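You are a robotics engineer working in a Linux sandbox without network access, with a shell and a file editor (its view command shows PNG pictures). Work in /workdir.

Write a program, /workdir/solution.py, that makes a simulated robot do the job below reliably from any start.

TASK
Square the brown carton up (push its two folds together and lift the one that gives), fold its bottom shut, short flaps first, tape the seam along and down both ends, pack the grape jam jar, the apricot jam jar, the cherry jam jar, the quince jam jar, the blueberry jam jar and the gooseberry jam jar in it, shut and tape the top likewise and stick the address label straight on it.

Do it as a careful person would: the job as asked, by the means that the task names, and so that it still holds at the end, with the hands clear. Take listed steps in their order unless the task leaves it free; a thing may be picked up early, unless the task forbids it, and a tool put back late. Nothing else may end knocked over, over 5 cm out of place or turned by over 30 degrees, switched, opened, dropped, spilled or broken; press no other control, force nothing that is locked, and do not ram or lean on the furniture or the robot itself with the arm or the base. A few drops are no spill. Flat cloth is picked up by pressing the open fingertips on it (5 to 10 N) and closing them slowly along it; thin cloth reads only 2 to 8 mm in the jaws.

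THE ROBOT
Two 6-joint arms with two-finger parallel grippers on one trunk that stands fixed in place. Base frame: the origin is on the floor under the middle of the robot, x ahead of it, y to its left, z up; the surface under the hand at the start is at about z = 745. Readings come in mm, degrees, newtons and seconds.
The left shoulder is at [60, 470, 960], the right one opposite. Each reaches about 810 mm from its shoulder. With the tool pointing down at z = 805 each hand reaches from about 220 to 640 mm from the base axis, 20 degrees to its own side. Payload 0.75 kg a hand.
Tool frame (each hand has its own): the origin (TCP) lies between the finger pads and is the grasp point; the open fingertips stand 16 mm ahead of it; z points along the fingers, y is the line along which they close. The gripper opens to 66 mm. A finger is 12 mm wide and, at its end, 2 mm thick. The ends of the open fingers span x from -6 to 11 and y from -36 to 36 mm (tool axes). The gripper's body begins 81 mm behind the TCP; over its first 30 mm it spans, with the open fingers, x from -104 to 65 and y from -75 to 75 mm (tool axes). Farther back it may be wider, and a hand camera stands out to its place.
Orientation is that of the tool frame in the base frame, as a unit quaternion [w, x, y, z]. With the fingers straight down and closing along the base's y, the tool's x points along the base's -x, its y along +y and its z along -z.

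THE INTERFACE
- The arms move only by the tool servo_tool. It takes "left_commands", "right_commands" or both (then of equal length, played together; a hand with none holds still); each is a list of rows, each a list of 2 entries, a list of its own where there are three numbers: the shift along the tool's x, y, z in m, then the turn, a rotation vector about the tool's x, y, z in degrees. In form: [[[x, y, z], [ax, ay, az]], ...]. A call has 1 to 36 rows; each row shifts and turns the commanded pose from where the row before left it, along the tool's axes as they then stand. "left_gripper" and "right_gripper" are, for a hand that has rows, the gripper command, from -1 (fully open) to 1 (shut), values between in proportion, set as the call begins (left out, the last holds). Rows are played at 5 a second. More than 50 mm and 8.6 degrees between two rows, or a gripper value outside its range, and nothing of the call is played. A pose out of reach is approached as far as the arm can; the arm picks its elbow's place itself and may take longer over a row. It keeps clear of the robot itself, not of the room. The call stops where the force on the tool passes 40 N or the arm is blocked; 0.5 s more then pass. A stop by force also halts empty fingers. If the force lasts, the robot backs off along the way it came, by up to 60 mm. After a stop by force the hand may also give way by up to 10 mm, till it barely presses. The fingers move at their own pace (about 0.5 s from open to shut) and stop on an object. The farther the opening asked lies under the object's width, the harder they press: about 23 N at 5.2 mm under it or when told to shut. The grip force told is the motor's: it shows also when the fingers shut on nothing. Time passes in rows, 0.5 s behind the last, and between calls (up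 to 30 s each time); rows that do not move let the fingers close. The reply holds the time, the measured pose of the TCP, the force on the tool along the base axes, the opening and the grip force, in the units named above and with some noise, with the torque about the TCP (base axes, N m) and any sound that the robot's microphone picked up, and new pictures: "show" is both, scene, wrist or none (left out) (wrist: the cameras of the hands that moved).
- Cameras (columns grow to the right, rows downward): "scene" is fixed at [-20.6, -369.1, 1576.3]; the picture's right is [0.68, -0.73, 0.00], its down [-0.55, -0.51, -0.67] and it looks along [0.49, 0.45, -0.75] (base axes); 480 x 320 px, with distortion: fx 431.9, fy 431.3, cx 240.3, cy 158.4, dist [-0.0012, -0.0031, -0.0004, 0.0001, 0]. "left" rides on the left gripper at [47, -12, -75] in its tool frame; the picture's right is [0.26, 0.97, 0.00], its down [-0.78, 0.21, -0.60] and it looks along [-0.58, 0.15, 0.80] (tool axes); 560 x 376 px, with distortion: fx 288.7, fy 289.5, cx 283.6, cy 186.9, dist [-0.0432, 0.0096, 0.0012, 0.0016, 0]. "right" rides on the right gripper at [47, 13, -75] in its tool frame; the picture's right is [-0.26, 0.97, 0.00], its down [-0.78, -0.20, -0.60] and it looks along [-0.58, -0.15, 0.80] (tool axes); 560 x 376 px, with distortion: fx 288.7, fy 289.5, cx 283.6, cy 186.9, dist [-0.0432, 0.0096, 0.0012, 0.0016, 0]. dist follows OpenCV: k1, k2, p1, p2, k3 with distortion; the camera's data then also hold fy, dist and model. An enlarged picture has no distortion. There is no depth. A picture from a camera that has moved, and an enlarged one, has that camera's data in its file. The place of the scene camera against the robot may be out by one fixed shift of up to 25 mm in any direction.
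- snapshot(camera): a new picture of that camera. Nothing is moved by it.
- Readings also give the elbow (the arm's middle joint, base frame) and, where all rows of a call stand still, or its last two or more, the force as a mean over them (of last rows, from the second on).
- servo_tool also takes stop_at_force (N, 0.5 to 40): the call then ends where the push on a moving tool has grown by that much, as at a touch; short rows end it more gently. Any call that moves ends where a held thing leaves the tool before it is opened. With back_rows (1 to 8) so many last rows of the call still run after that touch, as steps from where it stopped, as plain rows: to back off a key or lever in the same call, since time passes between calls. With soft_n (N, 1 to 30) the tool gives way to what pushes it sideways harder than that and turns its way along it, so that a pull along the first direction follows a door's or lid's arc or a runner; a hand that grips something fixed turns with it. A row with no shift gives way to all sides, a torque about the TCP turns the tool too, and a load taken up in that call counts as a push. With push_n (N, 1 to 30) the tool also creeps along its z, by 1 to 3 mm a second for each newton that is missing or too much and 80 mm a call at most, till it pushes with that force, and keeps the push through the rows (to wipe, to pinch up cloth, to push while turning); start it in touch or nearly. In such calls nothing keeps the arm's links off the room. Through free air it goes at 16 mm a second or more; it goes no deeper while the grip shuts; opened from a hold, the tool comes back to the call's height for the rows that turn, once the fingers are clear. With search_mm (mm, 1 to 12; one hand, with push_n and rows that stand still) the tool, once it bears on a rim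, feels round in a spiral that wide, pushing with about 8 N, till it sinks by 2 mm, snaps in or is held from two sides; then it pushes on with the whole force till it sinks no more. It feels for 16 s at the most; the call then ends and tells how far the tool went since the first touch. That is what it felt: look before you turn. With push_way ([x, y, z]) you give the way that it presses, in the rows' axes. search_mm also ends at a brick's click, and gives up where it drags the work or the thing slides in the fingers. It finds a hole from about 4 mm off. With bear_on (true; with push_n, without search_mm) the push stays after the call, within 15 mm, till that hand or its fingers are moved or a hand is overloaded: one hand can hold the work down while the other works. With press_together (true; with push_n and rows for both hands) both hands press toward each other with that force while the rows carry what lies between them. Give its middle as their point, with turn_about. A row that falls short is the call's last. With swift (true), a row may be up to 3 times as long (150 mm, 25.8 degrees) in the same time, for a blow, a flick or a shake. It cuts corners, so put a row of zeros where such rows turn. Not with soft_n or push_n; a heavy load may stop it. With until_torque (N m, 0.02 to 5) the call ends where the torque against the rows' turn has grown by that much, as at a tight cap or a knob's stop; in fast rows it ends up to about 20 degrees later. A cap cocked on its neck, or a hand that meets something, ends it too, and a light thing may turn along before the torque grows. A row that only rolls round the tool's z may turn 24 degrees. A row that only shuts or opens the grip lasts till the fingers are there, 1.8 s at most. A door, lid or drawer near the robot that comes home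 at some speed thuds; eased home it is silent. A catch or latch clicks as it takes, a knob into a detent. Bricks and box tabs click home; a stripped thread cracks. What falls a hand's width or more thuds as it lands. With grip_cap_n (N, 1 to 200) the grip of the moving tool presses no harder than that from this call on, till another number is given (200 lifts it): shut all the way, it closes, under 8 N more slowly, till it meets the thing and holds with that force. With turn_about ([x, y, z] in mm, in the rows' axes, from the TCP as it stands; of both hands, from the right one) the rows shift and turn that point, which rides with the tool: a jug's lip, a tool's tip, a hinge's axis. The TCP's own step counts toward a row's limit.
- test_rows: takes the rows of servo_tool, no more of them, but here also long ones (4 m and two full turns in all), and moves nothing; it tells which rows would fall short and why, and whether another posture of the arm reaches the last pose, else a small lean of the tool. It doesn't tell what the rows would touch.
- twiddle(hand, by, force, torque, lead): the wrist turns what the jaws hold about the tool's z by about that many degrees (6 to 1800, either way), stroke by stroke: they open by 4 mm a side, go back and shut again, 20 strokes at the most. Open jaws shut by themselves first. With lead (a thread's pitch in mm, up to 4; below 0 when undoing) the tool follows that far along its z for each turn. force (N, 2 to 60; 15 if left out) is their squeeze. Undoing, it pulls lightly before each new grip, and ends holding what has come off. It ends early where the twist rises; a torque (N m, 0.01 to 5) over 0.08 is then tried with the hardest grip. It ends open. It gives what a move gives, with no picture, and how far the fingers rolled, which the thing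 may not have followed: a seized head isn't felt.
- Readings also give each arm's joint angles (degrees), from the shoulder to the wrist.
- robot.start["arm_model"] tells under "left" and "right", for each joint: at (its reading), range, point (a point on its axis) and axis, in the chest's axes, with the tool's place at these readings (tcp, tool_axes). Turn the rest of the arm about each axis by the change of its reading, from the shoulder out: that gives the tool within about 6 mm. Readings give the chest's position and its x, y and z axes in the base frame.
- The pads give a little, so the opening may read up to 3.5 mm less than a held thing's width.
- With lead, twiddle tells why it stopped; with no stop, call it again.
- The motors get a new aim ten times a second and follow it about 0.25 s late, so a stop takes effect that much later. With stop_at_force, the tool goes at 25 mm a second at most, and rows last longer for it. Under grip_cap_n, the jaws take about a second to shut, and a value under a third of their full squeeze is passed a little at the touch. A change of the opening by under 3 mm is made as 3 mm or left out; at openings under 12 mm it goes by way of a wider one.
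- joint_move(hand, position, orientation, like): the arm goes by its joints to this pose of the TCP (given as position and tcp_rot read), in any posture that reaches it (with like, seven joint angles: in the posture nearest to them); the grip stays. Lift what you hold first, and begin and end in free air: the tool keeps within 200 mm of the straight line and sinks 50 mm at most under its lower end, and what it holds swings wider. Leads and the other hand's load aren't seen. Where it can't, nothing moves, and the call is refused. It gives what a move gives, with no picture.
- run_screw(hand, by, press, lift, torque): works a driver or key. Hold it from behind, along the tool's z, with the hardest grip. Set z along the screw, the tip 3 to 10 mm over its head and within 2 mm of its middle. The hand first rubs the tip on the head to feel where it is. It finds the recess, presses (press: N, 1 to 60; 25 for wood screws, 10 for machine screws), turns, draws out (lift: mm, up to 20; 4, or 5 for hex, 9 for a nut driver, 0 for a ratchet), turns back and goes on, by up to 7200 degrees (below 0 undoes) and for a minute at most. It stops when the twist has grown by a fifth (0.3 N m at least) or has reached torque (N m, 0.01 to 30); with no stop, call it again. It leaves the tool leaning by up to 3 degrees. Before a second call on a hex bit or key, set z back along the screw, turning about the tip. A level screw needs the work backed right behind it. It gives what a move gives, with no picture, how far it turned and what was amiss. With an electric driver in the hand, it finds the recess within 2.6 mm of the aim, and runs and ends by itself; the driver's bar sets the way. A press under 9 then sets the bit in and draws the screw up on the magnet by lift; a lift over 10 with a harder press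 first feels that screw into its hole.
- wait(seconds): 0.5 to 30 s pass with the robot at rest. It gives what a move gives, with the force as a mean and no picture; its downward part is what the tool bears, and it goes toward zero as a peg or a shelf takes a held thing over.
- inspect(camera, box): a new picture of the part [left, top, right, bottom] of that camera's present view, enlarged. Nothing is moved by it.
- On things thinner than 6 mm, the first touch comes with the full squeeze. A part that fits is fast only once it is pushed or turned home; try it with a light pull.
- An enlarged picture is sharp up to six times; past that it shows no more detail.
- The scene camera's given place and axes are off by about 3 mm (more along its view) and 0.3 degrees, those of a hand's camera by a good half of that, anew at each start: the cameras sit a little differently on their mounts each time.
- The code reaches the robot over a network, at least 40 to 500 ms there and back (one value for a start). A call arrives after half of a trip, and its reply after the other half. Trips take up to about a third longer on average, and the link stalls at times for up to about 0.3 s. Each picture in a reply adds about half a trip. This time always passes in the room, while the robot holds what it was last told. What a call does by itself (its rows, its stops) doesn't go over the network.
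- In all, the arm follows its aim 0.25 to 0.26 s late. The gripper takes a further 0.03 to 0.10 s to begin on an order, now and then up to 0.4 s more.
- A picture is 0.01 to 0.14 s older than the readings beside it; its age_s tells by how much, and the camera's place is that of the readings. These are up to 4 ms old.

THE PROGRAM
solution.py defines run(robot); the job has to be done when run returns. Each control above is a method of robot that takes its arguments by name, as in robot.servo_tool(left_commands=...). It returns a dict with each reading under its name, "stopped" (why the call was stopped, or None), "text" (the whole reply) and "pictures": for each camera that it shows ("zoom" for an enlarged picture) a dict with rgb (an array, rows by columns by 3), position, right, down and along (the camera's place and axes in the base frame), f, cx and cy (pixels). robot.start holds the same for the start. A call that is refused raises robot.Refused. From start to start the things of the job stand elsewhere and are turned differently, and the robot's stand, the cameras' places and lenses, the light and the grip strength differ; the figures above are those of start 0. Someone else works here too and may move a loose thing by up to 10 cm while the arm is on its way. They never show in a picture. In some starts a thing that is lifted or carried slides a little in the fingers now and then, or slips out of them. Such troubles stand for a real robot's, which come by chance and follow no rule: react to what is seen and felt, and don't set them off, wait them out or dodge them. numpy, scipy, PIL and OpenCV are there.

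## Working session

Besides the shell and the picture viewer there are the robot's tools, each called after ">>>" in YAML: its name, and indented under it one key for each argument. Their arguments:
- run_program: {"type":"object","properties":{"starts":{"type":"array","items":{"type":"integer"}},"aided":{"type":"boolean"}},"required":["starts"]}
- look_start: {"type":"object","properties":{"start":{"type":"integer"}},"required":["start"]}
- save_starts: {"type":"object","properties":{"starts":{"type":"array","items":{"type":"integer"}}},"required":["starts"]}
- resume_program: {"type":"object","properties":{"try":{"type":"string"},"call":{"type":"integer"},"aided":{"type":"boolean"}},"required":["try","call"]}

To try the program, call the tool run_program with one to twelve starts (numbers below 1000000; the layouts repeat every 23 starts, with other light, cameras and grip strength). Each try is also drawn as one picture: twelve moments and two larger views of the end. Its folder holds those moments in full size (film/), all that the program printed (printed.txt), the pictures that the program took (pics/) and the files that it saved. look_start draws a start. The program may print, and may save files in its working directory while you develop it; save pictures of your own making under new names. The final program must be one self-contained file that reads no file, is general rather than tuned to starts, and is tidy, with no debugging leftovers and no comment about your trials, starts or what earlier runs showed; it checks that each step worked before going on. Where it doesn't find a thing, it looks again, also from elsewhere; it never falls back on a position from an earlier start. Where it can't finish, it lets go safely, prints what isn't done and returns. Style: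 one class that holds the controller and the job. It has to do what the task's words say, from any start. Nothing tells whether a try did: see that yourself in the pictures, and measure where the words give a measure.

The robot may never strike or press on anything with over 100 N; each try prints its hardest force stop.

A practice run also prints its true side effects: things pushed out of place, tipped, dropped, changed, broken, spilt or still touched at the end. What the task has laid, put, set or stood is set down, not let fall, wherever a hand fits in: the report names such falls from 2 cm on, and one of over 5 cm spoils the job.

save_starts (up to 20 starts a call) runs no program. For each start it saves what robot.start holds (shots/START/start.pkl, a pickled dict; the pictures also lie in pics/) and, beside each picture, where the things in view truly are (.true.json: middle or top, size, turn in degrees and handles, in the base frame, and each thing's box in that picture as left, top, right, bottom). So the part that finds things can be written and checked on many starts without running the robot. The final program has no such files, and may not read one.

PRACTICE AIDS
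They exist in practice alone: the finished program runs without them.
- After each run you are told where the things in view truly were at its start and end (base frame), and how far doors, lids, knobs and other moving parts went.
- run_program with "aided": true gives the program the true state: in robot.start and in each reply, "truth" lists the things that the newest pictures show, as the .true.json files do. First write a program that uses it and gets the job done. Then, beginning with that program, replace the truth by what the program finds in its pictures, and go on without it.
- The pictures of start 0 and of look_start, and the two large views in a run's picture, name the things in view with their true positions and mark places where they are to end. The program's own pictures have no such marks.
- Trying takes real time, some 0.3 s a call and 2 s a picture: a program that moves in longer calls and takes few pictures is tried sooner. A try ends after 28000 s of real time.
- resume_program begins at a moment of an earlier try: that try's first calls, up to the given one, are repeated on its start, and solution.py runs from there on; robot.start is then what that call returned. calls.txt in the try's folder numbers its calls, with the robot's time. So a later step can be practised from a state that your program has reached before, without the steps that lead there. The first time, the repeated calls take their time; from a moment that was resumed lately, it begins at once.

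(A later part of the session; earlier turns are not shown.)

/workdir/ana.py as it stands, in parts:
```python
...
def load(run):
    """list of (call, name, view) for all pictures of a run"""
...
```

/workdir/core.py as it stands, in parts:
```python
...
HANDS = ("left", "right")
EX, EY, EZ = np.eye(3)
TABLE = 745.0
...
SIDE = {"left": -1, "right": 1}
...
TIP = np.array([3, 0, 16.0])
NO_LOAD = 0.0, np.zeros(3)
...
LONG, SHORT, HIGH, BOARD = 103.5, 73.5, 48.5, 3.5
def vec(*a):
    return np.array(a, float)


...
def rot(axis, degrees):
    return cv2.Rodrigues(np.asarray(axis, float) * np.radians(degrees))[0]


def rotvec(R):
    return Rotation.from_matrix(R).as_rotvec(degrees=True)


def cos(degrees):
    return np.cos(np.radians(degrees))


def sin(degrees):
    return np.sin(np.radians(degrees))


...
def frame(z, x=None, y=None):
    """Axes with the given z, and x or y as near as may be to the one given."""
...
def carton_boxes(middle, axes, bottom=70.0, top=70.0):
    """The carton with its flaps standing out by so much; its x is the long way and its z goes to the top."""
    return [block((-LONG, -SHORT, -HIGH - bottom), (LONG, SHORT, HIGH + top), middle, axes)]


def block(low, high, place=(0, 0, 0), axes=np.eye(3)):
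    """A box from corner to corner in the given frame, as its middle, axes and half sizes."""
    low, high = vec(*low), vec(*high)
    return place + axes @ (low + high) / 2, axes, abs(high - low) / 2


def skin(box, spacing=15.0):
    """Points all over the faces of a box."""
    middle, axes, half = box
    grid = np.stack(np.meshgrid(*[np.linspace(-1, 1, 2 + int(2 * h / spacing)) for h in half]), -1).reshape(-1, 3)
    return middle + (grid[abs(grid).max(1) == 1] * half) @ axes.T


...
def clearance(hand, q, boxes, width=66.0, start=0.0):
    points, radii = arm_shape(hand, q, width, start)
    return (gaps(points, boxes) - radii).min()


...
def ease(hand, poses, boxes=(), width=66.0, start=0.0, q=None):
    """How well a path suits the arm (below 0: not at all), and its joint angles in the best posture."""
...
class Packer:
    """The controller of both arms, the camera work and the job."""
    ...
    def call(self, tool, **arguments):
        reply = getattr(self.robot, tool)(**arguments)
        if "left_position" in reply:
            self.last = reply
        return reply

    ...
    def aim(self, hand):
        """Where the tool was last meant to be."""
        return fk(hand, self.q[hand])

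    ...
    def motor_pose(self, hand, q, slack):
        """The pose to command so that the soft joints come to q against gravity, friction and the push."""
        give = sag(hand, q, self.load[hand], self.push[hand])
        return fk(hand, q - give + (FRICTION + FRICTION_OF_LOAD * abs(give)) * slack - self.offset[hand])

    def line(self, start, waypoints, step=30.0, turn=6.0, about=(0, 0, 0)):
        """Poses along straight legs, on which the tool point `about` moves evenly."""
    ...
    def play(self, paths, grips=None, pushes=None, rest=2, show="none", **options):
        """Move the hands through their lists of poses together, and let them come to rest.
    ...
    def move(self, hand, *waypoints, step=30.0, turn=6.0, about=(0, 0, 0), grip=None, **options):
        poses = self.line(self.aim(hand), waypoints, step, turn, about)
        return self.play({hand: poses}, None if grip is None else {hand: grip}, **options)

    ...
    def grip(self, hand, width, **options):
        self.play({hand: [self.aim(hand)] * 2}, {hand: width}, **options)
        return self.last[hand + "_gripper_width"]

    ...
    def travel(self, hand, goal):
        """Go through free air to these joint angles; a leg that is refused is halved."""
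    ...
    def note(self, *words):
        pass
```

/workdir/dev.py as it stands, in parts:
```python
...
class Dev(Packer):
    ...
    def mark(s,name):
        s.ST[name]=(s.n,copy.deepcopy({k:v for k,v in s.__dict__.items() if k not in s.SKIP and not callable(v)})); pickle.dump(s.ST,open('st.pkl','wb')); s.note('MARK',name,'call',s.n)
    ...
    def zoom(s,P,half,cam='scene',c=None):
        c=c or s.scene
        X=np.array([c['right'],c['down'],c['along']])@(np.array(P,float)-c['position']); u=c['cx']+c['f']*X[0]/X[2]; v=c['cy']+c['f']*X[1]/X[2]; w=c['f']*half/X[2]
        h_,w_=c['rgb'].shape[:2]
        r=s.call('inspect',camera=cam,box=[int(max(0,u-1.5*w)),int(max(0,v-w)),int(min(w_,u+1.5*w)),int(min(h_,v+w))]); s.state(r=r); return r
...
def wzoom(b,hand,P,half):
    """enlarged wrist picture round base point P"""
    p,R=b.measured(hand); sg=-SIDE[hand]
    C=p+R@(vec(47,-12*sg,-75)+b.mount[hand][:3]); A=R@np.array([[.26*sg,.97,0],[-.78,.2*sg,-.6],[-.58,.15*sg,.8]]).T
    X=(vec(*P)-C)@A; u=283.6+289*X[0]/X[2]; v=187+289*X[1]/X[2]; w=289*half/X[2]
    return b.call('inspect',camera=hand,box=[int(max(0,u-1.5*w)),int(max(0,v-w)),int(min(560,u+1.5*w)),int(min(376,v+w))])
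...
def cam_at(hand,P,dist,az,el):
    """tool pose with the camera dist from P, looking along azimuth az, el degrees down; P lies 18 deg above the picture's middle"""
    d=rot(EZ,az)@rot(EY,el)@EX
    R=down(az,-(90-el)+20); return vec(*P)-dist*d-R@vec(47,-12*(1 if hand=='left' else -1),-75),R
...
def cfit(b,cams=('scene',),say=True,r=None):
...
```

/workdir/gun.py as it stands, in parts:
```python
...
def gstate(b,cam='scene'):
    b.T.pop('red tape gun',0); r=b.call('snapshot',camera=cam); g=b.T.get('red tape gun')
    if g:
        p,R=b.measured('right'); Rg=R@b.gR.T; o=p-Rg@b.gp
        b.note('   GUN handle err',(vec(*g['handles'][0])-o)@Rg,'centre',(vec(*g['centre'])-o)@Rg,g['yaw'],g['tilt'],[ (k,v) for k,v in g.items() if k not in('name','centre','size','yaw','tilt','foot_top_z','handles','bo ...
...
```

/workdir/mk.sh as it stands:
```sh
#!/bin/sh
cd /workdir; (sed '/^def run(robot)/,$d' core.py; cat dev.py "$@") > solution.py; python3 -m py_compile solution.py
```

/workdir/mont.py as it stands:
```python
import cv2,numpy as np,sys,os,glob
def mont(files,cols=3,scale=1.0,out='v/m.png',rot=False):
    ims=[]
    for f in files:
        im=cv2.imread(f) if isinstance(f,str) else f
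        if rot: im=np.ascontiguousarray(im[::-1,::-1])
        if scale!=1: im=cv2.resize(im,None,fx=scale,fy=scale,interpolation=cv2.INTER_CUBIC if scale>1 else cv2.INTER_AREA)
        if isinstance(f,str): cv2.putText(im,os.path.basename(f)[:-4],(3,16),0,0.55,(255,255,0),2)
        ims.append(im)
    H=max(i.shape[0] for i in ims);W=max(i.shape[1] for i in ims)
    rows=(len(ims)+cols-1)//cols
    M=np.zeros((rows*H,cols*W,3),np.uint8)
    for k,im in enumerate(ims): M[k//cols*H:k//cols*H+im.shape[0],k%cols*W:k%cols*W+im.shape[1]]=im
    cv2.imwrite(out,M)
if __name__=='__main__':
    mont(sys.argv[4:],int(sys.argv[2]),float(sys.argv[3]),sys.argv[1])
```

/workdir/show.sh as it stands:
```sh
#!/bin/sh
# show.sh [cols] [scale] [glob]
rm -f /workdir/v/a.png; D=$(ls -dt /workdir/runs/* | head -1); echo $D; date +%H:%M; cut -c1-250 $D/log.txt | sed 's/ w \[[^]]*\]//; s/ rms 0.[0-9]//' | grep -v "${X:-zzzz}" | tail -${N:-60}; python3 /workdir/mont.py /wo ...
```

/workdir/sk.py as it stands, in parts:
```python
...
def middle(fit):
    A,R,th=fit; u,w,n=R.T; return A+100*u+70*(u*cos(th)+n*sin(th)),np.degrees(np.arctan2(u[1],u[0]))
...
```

View /workdir/v/a.png

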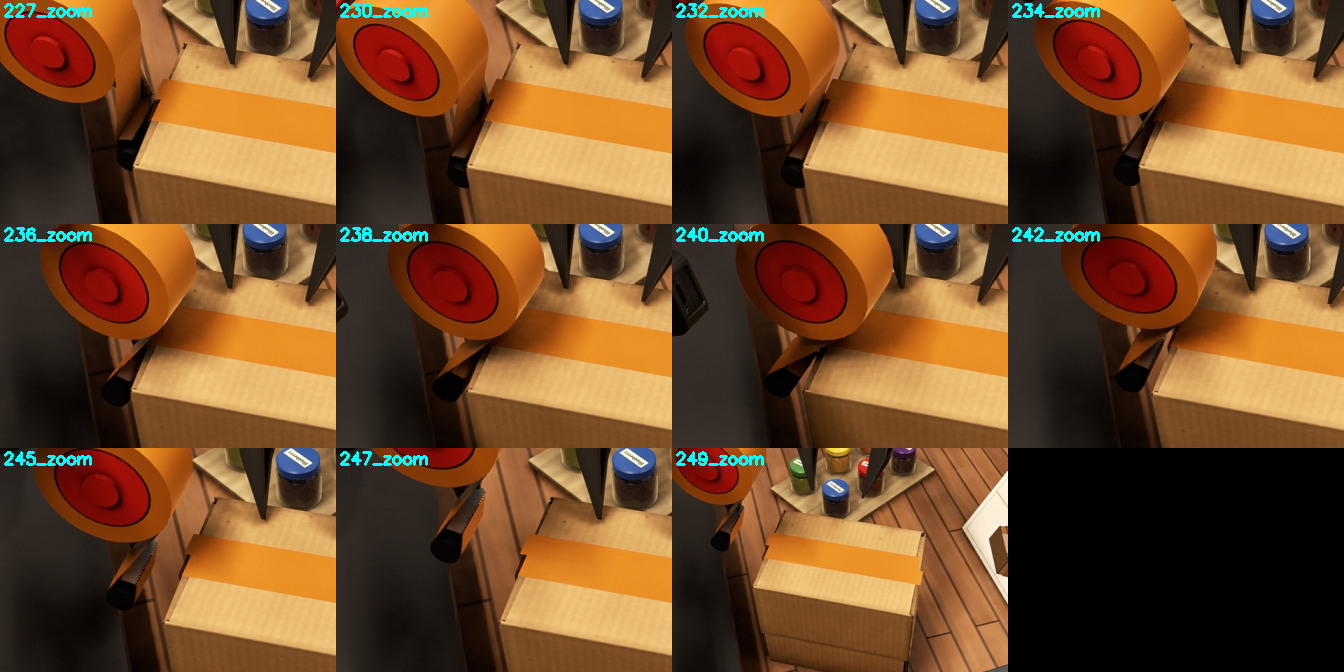

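```bash
cd /workdir
cat >> gun.py <<'E'
def put_gun(b):
    G,yaw=b.G; Rg=rot(EZ,yaw); p,R=G+Rg@b.gp,Rg@b.gR
    b.go('right',(p+110*EZ,R),(p,R)); b.move('right',(p+20*EZ,R)); b.move('right',(p,R),step=4)
    b.load['right']=NO_LOAD; b.held['right']=(); b.move('right',(p,R),(p,R),(p,R)); b.grip('right',55); b.move('right',(p-60*R[:,2]+20*EZ,R)); gstate(b,'right')
def lathe(b,M0,yaw0,M1,yaw1,force=8):
    corners=skin(carton_boxes(np.zeros(3),np.eye(3),2,70)[0],999); spot=20*EZ
    def box(M,yaw,roll): return M,rot(EZ,yaw)@rot(EY,180+roll)
    def path(way):
        z=TABLE+185; out=[box(M0,yaw0,0),box(vec(*M0[:2],z),yaw0,0)]
        for t in np.linspace(0,1,25)[1:]: out.append(box(vec(*(M0+(M1-M0)*t)[:2],z),yaw0+(yaw1-yaw0)*t,way*180*t))
        return out+[box(M1+15*EZ,yaw1,way*180),box(M1,yaw1,way*180)]
    def pose(hand,M,A,tilt,swing,cam,off=0):
        i=SIDE[hand]*A[:,1]; z=rot(EZ,swing)@i*cos(tilt)-EZ*sin(tilt)
        if hand=='right': y=cam*A[:,0]; R=frame(z-y*(z@y),y=y)
        else: R=frame(z,x=cam*EZ)
        return M+A@spot-i*(SHORT+off+6*abs(R[:,0]@i))-R@TIP,R
    best=(-999,)
    for way in (1,-1):
        P=path(way); plan={}
        for hand in HANDS:
            def make(*o): return [pose(hand,*P[0],*o,30)]+[pose(hand,*x,*o) for x in P]+[pose(hand,*P[-1],*o,30)]
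            vals=[]
            for o in itertools.product((40,30,50),(0,-20,20),(1,-1)):
                w=66 if hand=='right' else 0; val,Q=ease(hand,make(*o),b.fixed,w,30)
                if val>0: val=min([val]+[clearance(hand,q,carton_boxes(*x,2,70),w,70) for q,x in zip(Q[1:-1],P)])
                vals.append((min(val,10)-0.01*len(vals),o,Q))
            plan[hand]=max(vals,key=lambda x:x[0])
        val=min(plan[h][0] for h in HANDS); b.note(way,[(round(plan[h][0]),plan[h][1]) for h in HANDS])
        if val>best[0]: best=val,P,plan
    _,P,plan=best; b.extra=carton_boxes(*P[0],2,70)
    for h in HANDS: b.travel(h,plan[h][2][0])
    def go(L,step,off=0,F=None,**k):
        return cfit(b,r=b.play({h:[pose(h,*x,*plan[h][1],off) for x in L] for h in HANDS},pushes=F is not None and {h:SIDE[h]*F*L[-1][1][:,1] for h in HANDS} or None,show='scene',**k))
    def legs(a,c,n): return [(a[0]+(c[0]-a[0])*t,rot(rotvec(c[1]@a[1].T),t)@a[1]) for t in np.arange(1,n+1)/n]
    b.play({h:b.line(b.aim(h),[pose(h,*P[0],*plan[h][1],4)],8) for h in HANDS},{'left':0,'right':66})
    go([P[0]]*5,0,F=force); go(legs(P[0],P[1],5),0,F=force)
    S=[x for a,c in zip(P[1:-3],P[2:-2]) for x in legs(a,c,2)]
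    for k in range(0,48,16): go(S[k:k+16],0,F=force)
    go(legs(P[-3],P[-2],7)+legs(P[-2],P[-1],5),0,F=force); go([P[-1]]*5,0,F=0,off=3)
    b.play({h:b.line(b.aim(h),[pose(h,*P[-1],*plan[h][1],30)],8) for h in HANDS}); cfit(b); b.extra=carton_boxes(*P[-1],2,70)
E
cat > e35.py <<'E'
RESUME=('078_start4','end')
def job(b):
    cfit(b); M,yaw=middle(b.fit); u=rot(EZ,yaw)@EX; b.extra=[block((-104,-74,-120),(104,74,54),M,rot(EZ,yaw))]
    put_gun(b); b.mark('a')
    b.go('left',cam_at('left',M-103*u+25*EZ,170,yaw-50,35)); wzoom(b,'left',M-103*u+20*EZ,70)
    b.go('right',cam_at('right',M+103*u+25*EZ,170,yaw+125,35)); wzoom(b,'right',M+103*u+20*EZ,70); b.mark('b')
    lathe(b,M-3.5*EZ,yaw,vec(345,40,745+50-3.5),-30); b.mark('c')
E
python3 - <<'E'
import pickle,sys
sys.path.insert(0,'/workdir'); import solution as S, numpy as np
st=pickle.load(open('/workdir/runs/077_start4/st.pkl','rb'))['d'][1]
L=pickle.load(open('/workdir/runs/078_start4/log.pkl','rb')); e=L[-1]
b=S.Packer.__new__(S.Packer); b.__dict__.update(st); b.q=e[4]; b.push={h:np.r_[0,0,0,S.TIP] for h in S.HANDS}
st.update(q=b.q,push=b.push,command={h:b.motor_pose(h,b.q[h],0) for h in S.HANDS})
pickle.dump({'end':(e[0],st)},open('/workdir/runs/078_start4/st.pkl','wb')); print(e[0])
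E
./mk.sh sk.py gun.py e35.py; python3 dry.py | head -c 600
```

```text
201
         ~~~~~^^^
  File "/workdir/solution.py", line 881, in job
RuntimeError: the right hand can't reach its place

1 [(10, (40, 0, 1)), (-20, (30, -20, 1))] ; -1 [(10, (40, 0, 1)), (-20, (30, 0, -1))] ; UNREACH right 3 12 [299.1 -39.5 885.2] [ 61.5  13.7 126.3   3.9 -18.5 177. ] [ 61.5  16.6 126.7   3.3 -21.8 177.7] ; 
```

```bash
cd /workdir; sed -i "s/def pose(hand,M,A,tilt,swing,cam,off=0):/def pose(hand,M,A,tilt,swing,cam,off=0):/; s/i=SIDE\[hand\]\*A\[:,1\]; z=rot(EZ,swing)@i\*cos(tilt)-EZ\*sin(tilt)/i=SIDE[hand]*A[:,1]; z=rot(EZ,swing*(hand=='left'))@i*cos(tilt)-EZ*sin(tilt)/; s/if hand=='right': y=cam\*A\[:,0\];/if hand=='right': y=cam*rot(i,swing)@A[:,0];/; s/itertools.product((40,30,50),(0,-20,20),(1,-1))/itertools.product((40,30,50),(0,-15,15,-30,30),(1,-1))/" gun.py; ./mk.sh sk.py gun.py e35.py; python3 dry.py | head -c 600
```

```text
dry ok
1 [(10, (40, 0, 1)), (-15, (40, -15, -1))] ; -1 [(10, (40, 0, 1)), (-17, (40, 15, -1))] ; 
```

```bash
cd /workdir; python3 - <<'E'
s=open('gun.py').read()
s=s.replace("swing*(hand=='left')","swing*(hand!=b.spin)").replace("if hand=='right': y=cam*rot","if hand==b.spin: y=cam*rot").replace("for way in (1,-1):\n        P=path(way)","for b.spin,way in itertools.product(HANDS,(1,-1)):\n        P=path(way)")
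s=s.replace("w=66 if hand=='right' else 0","w=66*(hand==b.spin)").replace("best=val,P,plan\n    _,P,plan=best","best=val,P,plan,b.spin\n    _,P,plan,b.spin=best").replace("{'left':0,'right':66})\n    go([P[0]]","{h:66*(h==b.spin) for h in HANDS})\n    go([P[0]]").replace("(40,30,50),(0,-15","(40,30,50,60),(0,-15")
open('gun.py','w').write(s)
E
./mk.sh sk.py gun.py e35.py; time python3 dry.py | head -c 600
```

```text
dry ok
1 [(10, (40, 0, -1)), (10, (40, 30, 1))] ; -1 [(10, (40, 0, 1)), (10, (40, 15, -1))] ; 1 [(10, (40, 0, 1)), (-15, (40, -15, -1))] ; -1 [(10, (40, 0, 1)), (-17, (40, 15, -1))] ; 
real	0m6.120s
user	0m6.242s
sys	0m0.056s
```

>>> resume_program:
  try: "078_start4"
  call: 201
  aided: true

```text
start 4: the program ran to its end; ended at 517 s after 28 calls; force stops 1, the hardest at 40 N; side effects: jam carton front bottom is still touched; picture: runs/079_start4/film.png
truly, at the start (base frame, mm): grape jam jar middle [544.0, 383.0, 783.0], turned 126.0 degrees; brown carton inside top [317.0, -5.0, 818.0], turned 0.0 degrees; apricot jam jar middle [503.0, 463.0, 783.0], turned 104.0 degrees; cherry jam jar middle [467.0, 342.0, 783.0], turned 138.0 degrees; quince jam jar middle [425.0, 422.0, 783.0], turned 113.0 degrees; blueberry jam jar middle [389.0, 301.0, 783.0], turned 118.0 degrees; gooseberry jam jar middle [347.0, 381.0, 783.0], turned 130.0 degrees; address label middle [443.0, -176.0, 820.0], turned -87.0 degrees; brown carton left wall middle [286.0, 37.0, 753.0], turned to 2.0 degrees (shut 90.0, open 0.0); brown carton left bottom flap middle [287.0, -43.0, 753.0], turned to 0.0 degrees (shut 90.0, open 0.0); brown carton left top flap middle [286.0, 116.0, 753.0], turned to 0.0 degrees (shut 90.0, open 0.0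); brown carton front bottom flap middle [317.0, -47.0, 747.0], turned to 0.0 degrees (shut 90.0, open 0.0); brown carton front top flap middle [316.0, 121.0, 747.0], turned to 0.0 degrees (shut 90.0, open 0.0); brown carton back wall middle [456.0, 38.0, 756.0], turned to 178.0 degrees (shut 90.0, open 0.0); brown carton back bottom flap middle [457.0, -46.0, 756.0], turned to 0.0 degrees (shut 90.0, open 0.0); brown carton back top flap middle [456.0, 121.0, 756.0], turned to 0.0 degrees (shut 90.0, open 0.0)
truly, at the end (base frame, mm): brown carton middle [308.0, -51.0, 864.0], turned -28.0 degrees; grape jam jar middle [544.0, 383.0, 783.0], turned 126.0 degrees; brown carton inside top [341.0, 13.0, 906.0], turned -28.0 degrees; apricot jam jar middle [503.0, 463.0, 783.0], turned 104.0 degrees; cherry jam jar middle [467.0, 342.0, 783.0], turned 138.0 degrees; quince jam jar middle [425.0, 422.0, 783.0], turned 113.0 degrees; blueberry jam jar middle [389.0, 301.0, 783.0], turned 118.0 degrees; gooseberry jam jar middle [347.0, 381.0, 783.0], turned 130.0 degrees; address label middle [443.0, -176.0, 820.0], turned -87.0 degrees; brown carton front bottom flap middle [325.0, -19.0, 912.0], turned to 90.2 degrees (shut 90.0, open 0.0); brown carton back wall middle [369.0, 79.0, 864.0], turned to 87.4 degrees (shut 90.0, open 0.0); brown carton left bottom flap middle [281.0, 47.0, 908.0], turned to 89.9 degrees (shut 90.0, open 0.0); brown carton back bottom flap middle [352.0, 48.0, 912.0], turned to 90.2 degrees (shut 90.0, open 0.0); brown carton right bottom flap middle [396.0, -18.0, 908.0], turned to 89.9 degrees (shut 90.0, open 0.0); brown carton left wall middle [248.0, 62.0, 864.0], turned to 92.6 degrees (shut 90.0, open 0.0); brown carton right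 wall middle [429.0, -33.0, 864.0], turned to 92.6 degrees (shut 90.0, open 0.0)
truly, parts that move: brown carton left wall turns from 90 (shut) to 0 (open) degrees: 2 at the start, 2 to 92.6 on the way, 92.6 at the end; brown carton left bottom flap turns from 90 (shut) to 0 (open) degrees: 0 at the start, 0 to 90 on the way, 89.9 at the end; brown carton left top flap turns from 90 (shut) to 0 (open) degrees: 0 at the start, -1.2 to 0 on the way, -1.2 at the end; brown carton front bottom flap turns from 90 (shut) to 0 (open) degrees: 0 at the start, 0 to 90.3 on the way, 90.2 at the end; brown carton front top flap turns from 90 (shut) to 0 (open) degrees: 0 at the start, 0 to 1.7 on the way, 1.6 at the end; brown carton back wall turns from 90 (shut) to 0 (open) degrees: 178 at the start, 87.4 to 178 on the way, 87.4 at the end; brown carton back bottom flap turns from 90 (shut) to 0 (open) degrees: 0 at the start, 0 to 90.3 on the way, 90.2 at the end; brown carton back top flap turns from 90 (shut) to 0 (open) degrees: 0 at the start, 0 to 0 on the way, 0 at the end
EXC
```

```bash
cd /workdir; X="STATE" N=70 ./show.sh 4 0.7 '*' | cut -c1-150; D=$(ls -dt runs/* | head -1); python3 mont.py v/a.png 4 0.7 $D/pics/*zoom.png $(ls $D/pics/*scene.png | tail -9)
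```

```text
/workdir/runs/079_start4
11:58
   FIT A [214.5  29.  863.8] u [-29.2  -0.1] th 92.5 kb=90 fb=90 lb=90 rb=90 
203 swing t452 |r [354 -424 1311] e[1.9 2 1.6] r1 F[3 6 0] w22
204 swing t454 |r [318 -431 956] e[2.9 0 5.4] r1 F[1 -1 0] w22
205 swing t456 |r [317 -431 885] e[2.3 0.2 3.7] r1 F[0 0 2] w22
206 play t458 |r [316 -431 791] e[1.2 0.2 0.3] r1 F[1 4 -1] w22
207 play t461 |r [316 -430 772] e[0.7 0.5 1 ] r0 F[1 2 -4] w22
208 play t463 |r [315 -430 771] e[0.1 0.9 0.3] r0 F[-1 2 1] w22
209 play t465 |r [316 -430 772] e[0.8 0.6 0.7] r0 F[-1 1 -2] w55
210 play t467 |r [279 -427 837] e[2.2 -0.7 -0.5] r0 F[2 2 -2] w55
   GUN handle err [ 40.1   1.2 -65.6] centre [132.5  19.6 -65.5] -6.0 0 [] []
MARK a call 211
212 swing t470 |l [247 150 952] e[3 -1.7 0.3] r0 F[6 -4 0] w66
214 swing t474 |r [441 -66 1027] e[0.2 -2.4 5 ] r1 F[-10 -9 -2] w55
215 swing t475 |r [444 -64 962] e[2.9 -0.6 10.4] r1 F[1 1 4] w55
MARK b call 216
1 [(10, (40, 0, -1)), (10, (40, 30, 1))]
-1 [(10, (40, 0, 1)), (10, (40, 15, -1))]
1 [(10, (40, 0, 1)), (-15, (40, -15, -1))]
-1 [(10, (40, 0, 1)), (-17, (40, 15, -1))]
217 swing t482 |l [243 152 1017] e[-1.4 -0.1 -5 ] r1 F[1 0 -6] w66
218 swing t485 |l [409 182 933] e[-2.5 -0.4 2.5] r1 F[-10 3 0] w66
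219 swing t486 |l [395 149 855] e[3 -0.3 7 ] r1 F[1 -1 4] w66
220 swing t488 |r [272 -97 933] e[3.2 1.2 -1.5] r0 F[5 6 -1] w55
221 swing t490 |r [280 -63 855] e[1.3 -2.5 2.6] r0 F[-3 -5 4] w55
222 play t493 |l [381 126 852] e[0.8 0.1 3.9] r1 F[-2 1 1] w66 |r [291 -37 855] e[-0.1 0.8 1.9] r0 F[0 0 0] w0
223 play t496 |l [382 125 851] e[4.4 2.6 3.1] r1 F[2 7 1] w66 |r [293 -35 852] e[0.3 0.2 -0.6] r0 F[-1 -3 0] w0
   FIT A [215.4  29.  864.2] u [-29.   -0.1] th 92.6 kb=90 fb=90 lb=90 rb=90 
224 play t498 |l [373 117 920] e[-4.6 -5.9 1.8] r1 F[4 2 -1] w66 |r [295 -33 925] e[1.5 1.5 2.2] r0 F[0 0 1] w0
   FIT A [211.4  27.8 863.7] u [-30.   0.] th 92.7 kb=90 fb=90 lb=90 rb=90 
225 play t503 |l [378 101 923] e[-16.4 -13.6 0.9] r3 F[-1 0 -1] w66 |r [314 -43 935] e[2.3 1.2 2.1] r1 F[2 4 0] w0
   FIT A [219.7  -0.9 863.8] u [-26.9   0. ] th 92.6 kb=90 fb=90 ft=2 lb=90 rb=90 
226 play t508 |l [393 92 946] e[-14.6 -14.3 1.1] r2 F[5 -3 0] w66 |r [319 -43 957] e[3.4 1.9 4.6] r1 F[3 4 1] w0
   FIT A [220.3  -2.6 863.7] u [-27.7   0. ] th 92.6 kb=90 fb=90 lb=90 rb=90 
227 play t514 |l [373 101 964] e[-15.6 -14.7 1.3] r2 F[0 -1 -1] w66 |r [306 -34 967] e[2.5 2.7 4.5] r1 F[1 1 -1] w0
   FIT A [220.4  -2.9 863.9] u [-27.6   0. ] th 92.6 kb=90 fb=90 ft=2 rb=90 
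228 play t516 |l [371 105 848] e[-17.7 -11.4 23.9] r3 F[-1 0 -5] w66 |r [317 -10 926] e[12.8 27.2 102.3] r11 F[0 0 -2] w0 STOP stopped in row 8 (right
   FIT A [220.3  -2.6 863.7] u [-27.7   0. ] th 92.6 kb=90 fb=90 lb=90 rb=90 
Traceback (most recent call last):
  File "solution.py", line 639, in run
    try: job(b)
         ~~~^^^
  File "solution.py", line 881, in job
    lathe(b,M-3.5*EZ,yaw,vec(345,40,745+50-3.5),-30); b.mark('c')
    ~~~~~^^^^^^^^^^^^^^^^^^^^^^^^^^^^^^^^^^^^^^^^^^^
  File "solution.py", line 873, in lathe
    go(legs(P[-3],P[-2],7)+legs(P[-2],P[-1],5),0,F=force); go([P[-1]]*5,0,F=0,off=3)
                                                           ~~^^^^^^^^^^^^^^^^^^^^^^^
  File "solution.py", line 867, in go
    return cfit(b,r=b.play({h:[pose(h,*x,*plan[h][1],off) for x in L] for h in HANDS},pushes=F is not None and {h:SIDE[h]*F*L[-1][1][:,1] for h in HAN
                    ~~~~~~^^^^^^^^^^^^^^^^^^^^^^^^^^^^^^^^^^^^^^^^^^^^^^^^^^^^^^^^^^^^^^^^^^^^^^^^^^^^^^^^^^^^^^^^^^^^^^^^^^^^^^^^^^^^^^^^^^^^^^^^^^^^
  File "solution.py", line 602, in play
    r=super().play(paths,*a,**k); s.rep('play',paths,r,{h:v[-1] if v else s.aim(h) for h,v in paths.items()}); return r
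  File "solution.py", line 344, in play
    reply = self.call("servo_tool", **arguments)
  File "solution.py", line 582, in call
    r=super().call(tool,**a); s.n+=1; s.absorb(r)
  File "solution.py", line 258, in call
    reply = getattr(self.robot, tool)(**arguments)
Refused: row 1 steps farther than a row can; nothing moved
```

View /workdir/v/a.png

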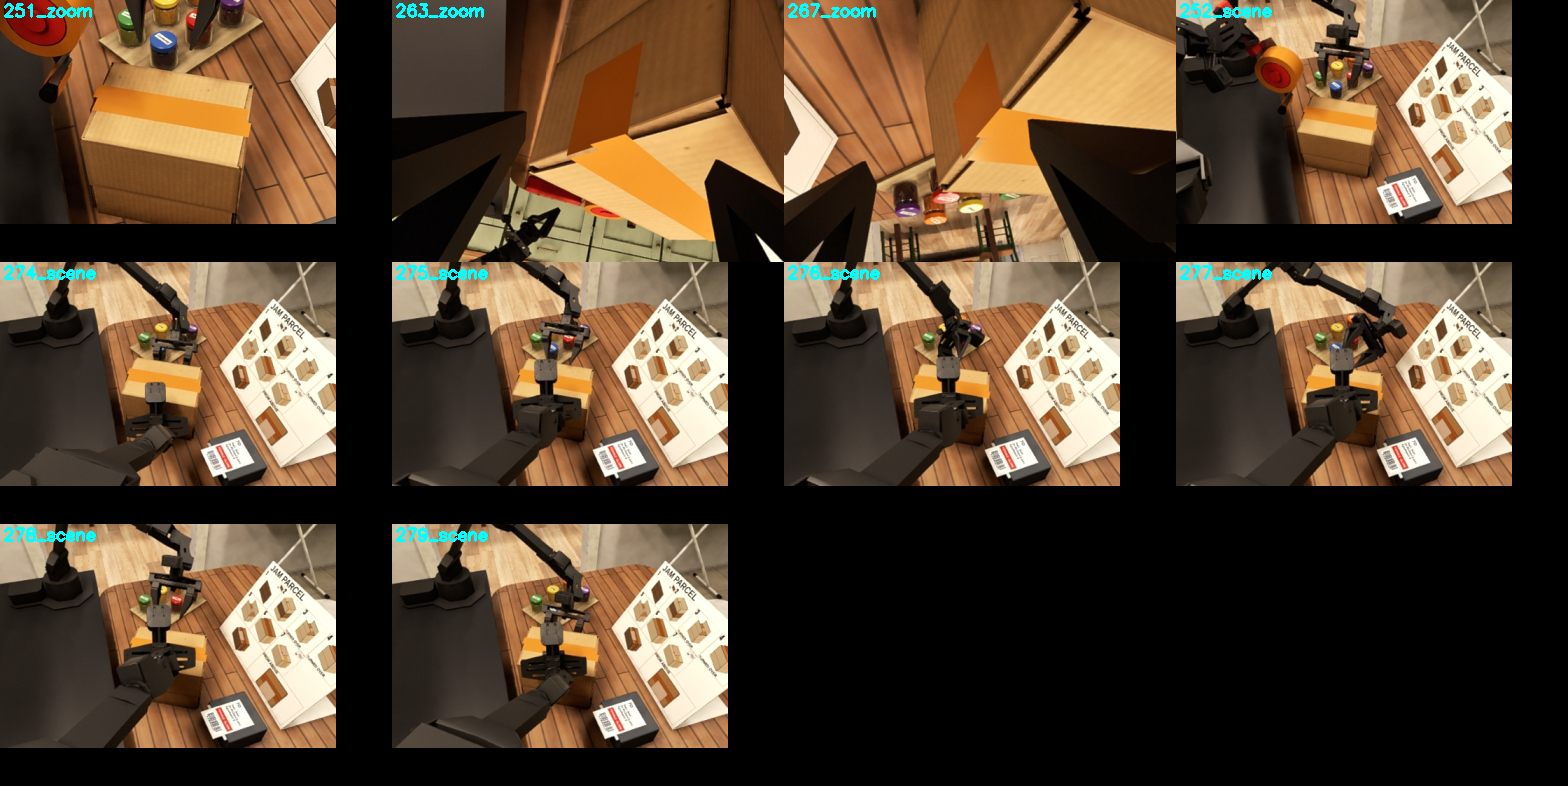

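```bash
cd /workdir; python3 - <<'E'
s=open('gun.py').read()
s=s.replace("go([P[0]]*5,0,F=force); go(legs(P[0],P[1],5),0,F=force)","""go([P[0]]*5,0,F=force); b.zoom(M0,120); b.call('snapshot',camera='left'); b.call('snapshot',camera='right')
    for x in legs(P[0],P[1],8)[:4]: go([x]*2,0,F=force)
    if b.fit[0][2]<870 and not hasattr(b,'dry'): return
    go(legs(P[0],P[1],8)[4:],0,F=force)""")
open('gun.py','w').write(s)
E
cat > e36.py <<'E'
RESUME=('079_start4','b')
def job(b):
    cfit(b); M,yaw=middle(b.fit)
    lathe(b,M-3.5*EZ,yaw,vec(345,40,745+50-3.5),-30); b.mark('c')
E
./mk.sh sk.py gun.py e36.py
```

```text
(no output)
```

>>> resume_program:
  try: "079_start4"
  call: 216
  aided: true

```text
start 4: the program ran to its end; ended at 507 s after 15 calls; force stops 0; side effects: jam carton is still touched; jam carton back is still touched; picture: runs/080_start4/film.png
truly, at the start (base frame, mm): grape jam jar middle [544.0, 383.0, 783.0], turned 126.0 degrees; brown carton inside top [317.0, -5.0, 818.0], turned 0.0 degrees; apricot jam jar middle [503.0, 463.0, 783.0], turned 104.0 degrees; cherry jam jar middle [467.0, 342.0, 783.0], turned 138.0 degrees; quince jam jar middle [425.0, 422.0, 783.0], turned 113.0 degrees; blueberry jam jar middle [389.0, 301.0, 783.0], turned 118.0 degrees; gooseberry jam jar middle [347.0, 381.0, 783.0], turned 130.0 degrees; address label middle [443.0, -176.0, 820.0], turned -87.0 degrees; brown carton left wall middle [286.0, 37.0, 753.0], turned to 2.0 degrees (shut 90.0, open 0.0); brown carton left bottom flap middle [287.0, -43.0, 753.0], turned to 0.0 degrees (shut 90.0, open 0.0); brown carton left top flap middle [286.0, 116.0, 753.0], turned to 0.0 degrees (shut 90.0, open 0.0); brown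 carton front bottom flap middle [317.0, -47.0, 747.0], turned to 0.0 degrees (shut 90.0, open 0.0); brown carton front top flap middle [316.0, 121.0, 747.0], turned to 0.0 degrees (shut 90.0, open 0.0); brown carton back wall middle [456.0, 38.0, 756.0], turned to 178.0 degrees (shut 90.0, open 0.0); brown carton back bottom flap middle [457.0, -46.0, 756.0], turned to 0.0 degrees (shut 90.0, open 0.0); brown carton back top flap middle [456.0, 121.0, 756.0], turned to 0.0 degrees (shut 90.0, open 0.0)
truly, at the end (base frame, mm): brown carton middle [301.0, -23.0, 864.0], turned -29.0 degrees; grape jam jar middle [544.0, 383.0, 783.0], turned 126.0 degrees; brown carton inside top [336.0, 40.0, 906.0], turned -29.0 degrees; cherry jam jar middle [467.0, 342.0, 783.0], turned 138.0 degrees; quince jam jar middle [425.0, 422.0, 783.0], turned 113.0 degrees; blueberry jam jar middle [389.0, 301.0, 783.0], turned 118.0 degrees; gooseberry jam jar middle [347.0, 381.0, 783.0], turned 130.0 degrees; address label middle [443.0, -176.0, 820.0], turned -87.0 degrees; brown carton back wall middle [365.0, 106.0, 864.0], turned to 87.4 degrees (shut 90.0, open 0.0); brown carton front bottom flap middle [318.0, 8.0, 912.0], turned to 90.2 degrees (shut 90.0, open 0.0); brown carton back bottom flap middle [347.0, 75.0, 912.0], turned to 90.3 degrees (shut 90.0, open 0.0); brown carton right bottom flap middle [390.0, 8.0, 908.0], turned to 89.9 degrees (shut 90.0, open 0.0); brown carton back top flap middle [364.0, 105.0, 780.0], turned to 1.2 degrees (shut 90.0, open 0.0); brown carton front top flap middle [301.0, -22.0, 780.0], turned to 0.9 degrees (shut 90.0, open 0.0); brown carton left bottom flap middle [276.0, 75.0, 908.0], turned to 89.9 degrees (shut 90.0, open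 0.0); brown carton right wall middle [422.0, -8.0, 864.0], turned to 92.6 degrees (shut 90.0, open 0.0)
truly, parts that move: brown carton left wall turns from 90 (shut) to 0 (open) degrees: 2 at the start, 2 to 92.6 on the way, 92.6 at the end; brown carton left bottom flap turns from 90 (shut) to 0 (open) degrees: 0 at the start, 0 to 90 on the way, 89.9 at the end; brown carton left top flap turns from 90 (shut) to 0 (open) degrees: 0 at the start, -1.2 to 0 on the way, -1.2 at the end; brown carton front bottom flap turns from 90 (shut) to 0 (open) degrees: 0 at the start, 0 to 90.2 on the way, 90.2 at the end; brown carton front top flap turns from 90 (shut) to 0 (open) degrees: 0 at the start, 0 to 1.3 on the way, 0.9 at the end; brown carton back wall turns from 90 (shut) to 0 (open) degrees: 178 at the start, 87.4 to 178 on the way, 87.4 at the end; brown carton back bottom flap turns from 90 (shut) to 0 (open) degrees: 0 at the start, 0 to 90.3 on the way, 90.3 at the end; brown carton back top flap turns from 90 (shut) to 0 (open) degrees: 0 at the start, 0 to 1.2 on the way, 1.2 at the end
```

```bash
cd /workdir; X="STATE" N=22 ./show.sh 4 0.7 '*' | cut -c1-150; D=$(ls -dt runs/* | head -1); python3 mont.py v/a.png 3 0.9 $(ls $D/pics/*zoom.png | tail -1) $(ls $D/pics/*left.png | tail -1) $(ls $D/pics/*right.png | tail -1)
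```

```text
/workdir/runs/080_start4
12:01
   FIT A [214.7  28.9 863.7] u [-29.1   0. ] th 92.5 kb=90 fb=90 lb=90 rb=90 
1 [(10, (40, 0, -1)), (10, (40, 30, 1))]
-1 [(10, (40, 0, 1)), (10, (40, 15, -1))]
1 [(10, (40, 0, 1)), (-15, (40, -15, -1))]
-1 [(10, (40, 0, 1)), (-17, (40, 15, -1))]
218 swing t483 |l [243 152 1017] e[-0.8 0 -5.1] r1 F[-1 0 -5] w66
219 swing t486 |l [409 183 933] e[-1.8 0.1 2.7] r1 F[-9 3 1] w66
220 swing t487 |l [396 149 856] e[3.7 -0.1 7.8] r1 F[2 0 4] w66
221 swing t489 |r [272 -96 933] e[2.6 1.5 -2 ] r0 F[6 6 -1] w55
222 swing t491 |r [279 -63 855] e[0.7 -2.6 2.6] r0 F[-2 -6 5] w55
223 play t494 |l [381 126 852] e[0.7 -0.1 3.5] r0 F[1 0 1] w66 |r [291 -37 855] e[0 1.2 2.1] r0 F[-1 1 -1] w0
224 play t496 |l [380 124 851] e[2.4 1 2.6] r1 F[-1 9 1] w66 |r [292 -36 850] e[-1 -1 -2.4] r1 F[-3 -6 -2] w0
   FIT A [214.4  27.4 863.8] u [-29.1   0. ] th 92.7 kb=90 fb=90 ft=1 lb=90 rb=90 
228 play t500 |l [380 126 856] e[2.2 3.1 -0.9] r0 F[0 10 -2] w66 |r [294 -35 860] e[0.6 -0.3 -1.4] r0 F[-1 -5 0] w0
   FIT A [214.8  29.4 863.8] u [-29.4   0. ] th 92.6 kb=90 kt=1 fb=90 lb=90 rb=90 
229 play t502 |l [380 125 865] e[2.3 2.6 -1 ] r0 F[1 10 -1] w66 |r [294 -34 869] e[0.4 0.3 -1.2] r0 F[-1 -3 0] w0
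   FIT A [214.8  29.7 863.9] u [-29.5  -0. ] th 92.6 kb=90 kt=1 fb=90 lb=90 rb=90 
230 play t505 |l [380 123 874] e[1.7 0.6 -0.1] r0 F[4 6 0] w66 |r [294 -36 876] e[0.2 -1.8 -2.7] r1 F[-2 -6 -2] w0
   FIT A [213.9  27.8 863.8] u [-29.5   0. ] th 92.6 kb=90 kt=1 fb=90 lb=90 rb=90 
231 play t507 |l [380 124 883] e[2.4 0.8 0.1] r0 F[0 9 0] w66 |r [294 -36 886] e[0.7 -1.6 -2.1] r0 F[-1 -6 0] w0
   FIT A [214.4  27.4 863.9] u [-29.1   0. ] th 92.7 kb=90 kt=1 fb=90 lb=90 rb=90 
MARK c call 231
```

View /workdir/v/a.png

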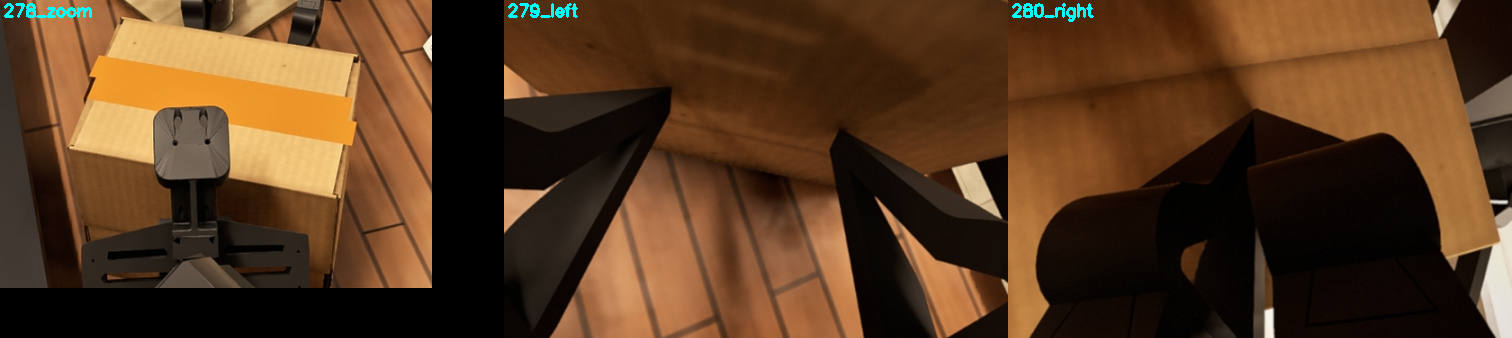

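```bash
cd /workdir; cat > e37.py <<'E'
RESUME=('080_start4','c')
def job(b):
    cfit(b); M,yaw=middle(b.fit); v=rot(EZ,yaw)@EY
    def go(dz,F):
        return cfit(b,r=b.play({h:b.line(b.aim(h),[(b.aim(h)[0]+dz*EZ,None)]*2,3) for h in HANDS},pushes={h:SIDE[h]*F*v for h in HANDS},show='scene'))
    go(-30,4)
    for F in (11,14,18,22):
        go(0,F); go(12,F)
        if b.fit[0][2]>868: go(15,F); b.call('wait',seconds=5); cfit(b); break
E
./mk.sh sk.py gun.py e37.py
```

```text
(no output)
```

>>> resume_program:
  try: "080_start4"
  call: 231
  aided: true

```text
start 4: the program ran to its end; ended at 533 s after 10 calls; force stops 0; side effects: jam carton is still touched; jam carton back is still touched; picture: runs/081_start4/film.png
truly, at the start (base frame, mm): grape jam jar middle [544.0, 383.0, 783.0], turned 126.0 degrees; brown carton inside top [317.0, -5.0, 818.0], turned 0.0 degrees; apricot jam jar middle [503.0, 463.0, 783.0], turned 104.0 degrees; cherry jam jar middle [467.0, 342.0, 783.0], turned 138.0 degrees; quince jam jar middle [425.0, 422.0, 783.0], turned 113.0 degrees; blueberry jam jar middle [389.0, 301.0, 783.0], turned 118.0 degrees; gooseberry jam jar middle [347.0, 381.0, 783.0], turned 130.0 degrees; address label middle [443.0, -176.0, 820.0], turned -87.0 degrees; brown carton left wall middle [286.0, 37.0, 753.0], turned to 2.0 degrees (shut 90.0, open 0.0); brown carton left bottom flap middle [287.0, -43.0, 753.0], turned to 0.0 degrees (shut 90.0, open 0.0); brown carton left top flap middle [286.0, 116.0, 753.0], turned to 0.0 degrees (shut 90.0, open 0.0); brown carton front bottom flap middle [317.0, -47.0, 747.0], turned to 0.0 degrees (shut 90.0, open 0.0); brown carton front top flap middle [316.0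, 121.0, 747.0], turned to 0.0 degrees (shut 90.0, open 0.0); brown carton back wall middle [456.0, 38.0, 756.0], turned to 178.0 degrees (shut 90.0, open 0.0); brown carton back bottom flap middle [457.0, -46.0, 756.0], turned to 0.0 degrees (shut 90.0, open 0.0); brown carton back top flap middle [456.0, 121.0, 756.0], turned to 0.0 degrees (shut 90.0, open 0.0)
truly, at the end (base frame, mm): brown carton middle [299.0, -25.0, 864.0], turned -29.0 degrees; grape jam jar middle [544.0, 383.0, 783.0], turned 126.0 degrees; brown carton inside top [334.0, 37.0, 908.0], turned -29.0 degrees; cherry jam jar middle [467.0, 342.0, 783.0], turned 138.0 degrees; quince jam jar middle [425.0, 422.0, 783.0], turned 113.0 degrees; blueberry jam jar middle [389.0, 301.0, 783.0], turned 118.0 degrees; gooseberry jam jar middle [347.0, 381.0, 783.0], turned 130.0 degrees; address label middle [443.0, -176.0, 820.0], turned -87.0 degrees; brown carton back wall middle [364.0, 103.0, 867.0], turned to 87.4 degrees (shut 90.0, open 0.0); brown carton front bottom flap middle [317.0, 5.0, 913.0], turned to 90.1 degrees (shut 90.0, open 0.0); brown carton back bottom flap middle [346.0, 71.0, 914.0], turned to 90.2 degrees (shut 90.0, open 0.0); brown carton right bottom flap middle [388.0, 4.0, 910.0], turned to 89.8 degrees (shut 90.0, open 0.0); brown carton left bottom flap middle [275.0, 72.0, 910.0], turned to 89.8 degrees (shut 90.0, open 0.0); brown carton back top flap middle [365.0, 104.0, 783.0], turned to 1.2 degrees (shut 90.0, open 0.0); brown carton front top flap middle [301.0, -23.0, 780.0], turned to 0.8 degrees (shut 90.0, open 0.0); brown carton left wall middle [243.0, 89.0, 865.0], turned to 92.6 degrees (shut 90.0, open 0.0)
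truly, parts that move: brown carton left wall turns from 90 (shut) to 0 (open) degrees: 2 at the start, 2 to 92.6 on the way, 92.6 at the end; brown carton left bottom flap turns from 90 (shut) to 0 (open) degrees: 0 at the start, 0 to 90 on the way, 89.8 at the end; brown carton left top flap turns from 90 (shut) to 0 (open) degrees: 0 at the start, 0 to 0 on the way, 0 at the end; brown carton front bottom flap turns from 90 (shut) to 0 (open) degrees: 0 at the start, 0 to 90.2 on the way, 90.1 at the end; brown carton front top flap turns from 90 (shut) to 0 (open) degrees: 0 at the start, 0 to 1.3 on the way, 0.8 at the end; brown carton back wall turns from 90 (shut) to 0 (open) degrees: 178 at the start, 87.4 to 178 on the way, 87.4 at the end; brown carton back bottom flap turns from 90 (shut) to 0 (open) degrees: 0 at the start, 0 to 90.3 on the way, 90.2 at the end; brown carton back top flap turns from 90 (shut) to 0 (open) degrees: 0 at the start, 0 to 1.6 on the way, 1.2 at the end
```

```bash
cd /workdir; X="STATE" N=22 ./show.sh 4 0.7 '*' | cut -c1-150
```

```text
/workdir/runs/081_start4
12:03
   FIT A [214.5  27.4 863.9] u [-29.1  -0. ] th 92.7 kb=90 kt=1 fb=90 lb=90 rb=90 
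233 play t512 |l [380 124 853] e[1.8 1.5 -0.1] r0 F[7 2 -2] w66 |r [293 -36 856] e[-0.8 -1.4 -1.8] r1 F[-2 -4 -2] w0
   FIT A [214.   27.7 863.9] u [-29.2  -0. ] th 92.5 kb=90 kt=1 fb=90 lb=90 rb=90 
234 play t514 |l [379 124 853] e[1.2 1.3 0.4] r0 F[4 11 -2] w66 |r [293 -36 856] e[-0.3 -1.5 -1.7] r0 F[-2 -9 2] w0
   FIT A [214.5  27.5 863.8] u [-29.1   0. ] th 92.7 kb=90 kt=1 fb=90 lb=90 rb=90 
235 play t517 |l [380 124 865] e[2.5 1.1 -0.3] r0 F[10 7 -2] w66 |r [293 -36 868] e[-0.4 -1.1 -2.2] r0 F[-2 -7 1] w0
   FIT A [214.5  27.5 863.8] u [-29.1   0. ] th 92.7 kb=90 kt=1 fb=90 lb=90 rb=90 
236 play t519 |l [379 124 864] e[1.4 1 -1 ] r0 F[9 10 -2] w66 |r [293 -36 867] e[-0.4 -1.4 -2.5] r0 F[-5 -10 -1] w0
   FIT A [214.5  27.4 864.1] u [-29.1  -0. ] th 92.7 kb=90 kt=1 fb=90 lb=90 rb=90 
237 play t522 |l [379 124 875] e[1.3 1.5 -1.6] r0 F[4 14 -2] w66 |r [294 -35 879] e[0.5 -0.8 -2.2] r0 F[-2 -8 2] w0
   FIT A [214.7  28.1 863.8] u [-29.3   0.1] th 92.6 kb=90 kt=1 fb=90 lb=90 rb=90 
238 play t524 |l [378 124 876] e[0.4 1 -1.5] r0 F[9 14 -1] w66 |r [293 -36 878] e[-0.3 -1.6 -3.4] r1 F[-5 -12 2] w0
   FIT A [214.   27.6 864.1] u [-29.6  -0.1] th 92.7 kb=90 kt=1 fb=90 lb=90 rb=90 
239 play t527 |l [378 122 887] e[-0.2 -0.4 -1.6] r0 F[6 15 -2] w66 |r [291 -37 888] e[-2 -2.2 -6.1] r1 F[-4 -10 2] w0
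   FIT A [213.6  26.2 863.8] u [-29.5   0. ] th 92.7 kb=90 kt=1 fb=90 lb=90 rb=90 
240 play t530 |l [377 122 887] e[-0.8 -1 -1.6] r0 F[16 14 -2] w66 |r [291 -37 888] e[-2.4 -2.5 -5.7] r1 F[-8 -14 -1] w0
   FIT A [213.5  26.1 863.8] u [-29.6  -0. ] th 92.7 kb=90 kt=1 fb=90 lb=90 rb=90 
241 play t532 |l [378 121 900] e[-0.2 -1.5 -1.1] r0 F[15 12 -2] w66 |r [292 -38 899] e[-1.2 -3.1 -6.5] r1 F[-6 -13 2] w0
   FIT A [213.2  25.8 864. ] u [-29.5  -0. ] th 92.6 kb=90 kt=1 fb=90 lb=90 rb=90 
```

```bash
cd /workdir; grep -v FIT runs/050_start4/log.txt | cut -c1-130 | sed -n 3,14p; grep -v FIT runs/052_start4/log.txt | cut -c1-130 | sed -n 1,14p; python3 mont.py v/a.png 1 1.6 $(ls runs/081_start4/film/*.png | tail -1)
```

```text
[ 43.1  24.2 132.3 140.6  46.4 -80.8] [65.2 32.9 66.3  2.5 65.9 -9.5]
61 play t125 |r [281 -102 782] e[-1.5 1.1 -0.5] r1 F[0 1 -2] w66
62 swing t126 |r [329 -90 918] e[-0.3 2.2 -3.9] r0 F[5 5 -4] w66
63 swing t128 |r [329 -89 858] e[0.1 3.3 5.7] r1 F[0 2 5] w66
64 play t130 |r [329 -18 842] e[-0.2 -0.8 -0.2] r0 F[-1 -2 1] w66
65 play t132 |r [330 -18 842] e[0.4 -0.9 -0.1] r0 F[0 -1 0] w3
2.8
67 play t137 |r [328 -18 998] e[-0.8 -1.2 -3.7] r1 F[0 -1 -1] w2
68 play t142 |r [286 42 1027] e[-1.3 -0.4 -1 ] r1 F[-3 -6 -4] w2
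69 play t144 |r [287 43 953] e[-0.9 0.9 0.4] r0 F[5 9 2] w2
70 play t146 |r [287 45 944] e[-0.5 2.2 5.7] r1 F[4 11 7] w2
71 play t149 |r [287 44 943] e[-0.9 1.4 4.5] r1 F[1 3 1] w30
82 swing t179 |r [381 -137 957] e[-0.7 0.4 -6.5] r1 F[0 2 -6] w25
83 swing t182 |r [301 -251 1045] e[1 -0.9 -5 ] r1 F[1 1 -4] w25
choose left 12.0 (1,)
85 swing t185 |l [324 281 959] e[-2.2 -1.5 -3.9] r1 F[-1 -1 -6] w24
86 swing t190 |l [293 118 1096] e[1 2.6 1.9] r1 F[-4 7 -6] w24
87 swing t191 |l [295 116 1026] e[2.8 -0.1 2.3] r1 F[4 -6 4] w24
88 play t194 |l [294 116 936] e[1.5 0.5 2.3] r1 F[2 -3 1] w50
89 play t196 |l [294 116 936] e[1.5 0.5 2.3] r1 F[1 0 0] w2
90 play t200 |l [377 106 946] e[0 2 0.1] r0 F[-6 6 -4] w2
91 play t202 |l [378 105 937] e[0.5 1.4 2.7] r0 F[0 4 0] w2
92 play t204 |l [378 104 937] e[1.4 -0.2 2.8] r1 F[3 -3 2] w30
93 play t207 |l [377 104 1022] e[0.1 0.1 -1.5] r0 F[-5 5 -5] w30
MARK a call 94
choose left 12.0 (0,)
```

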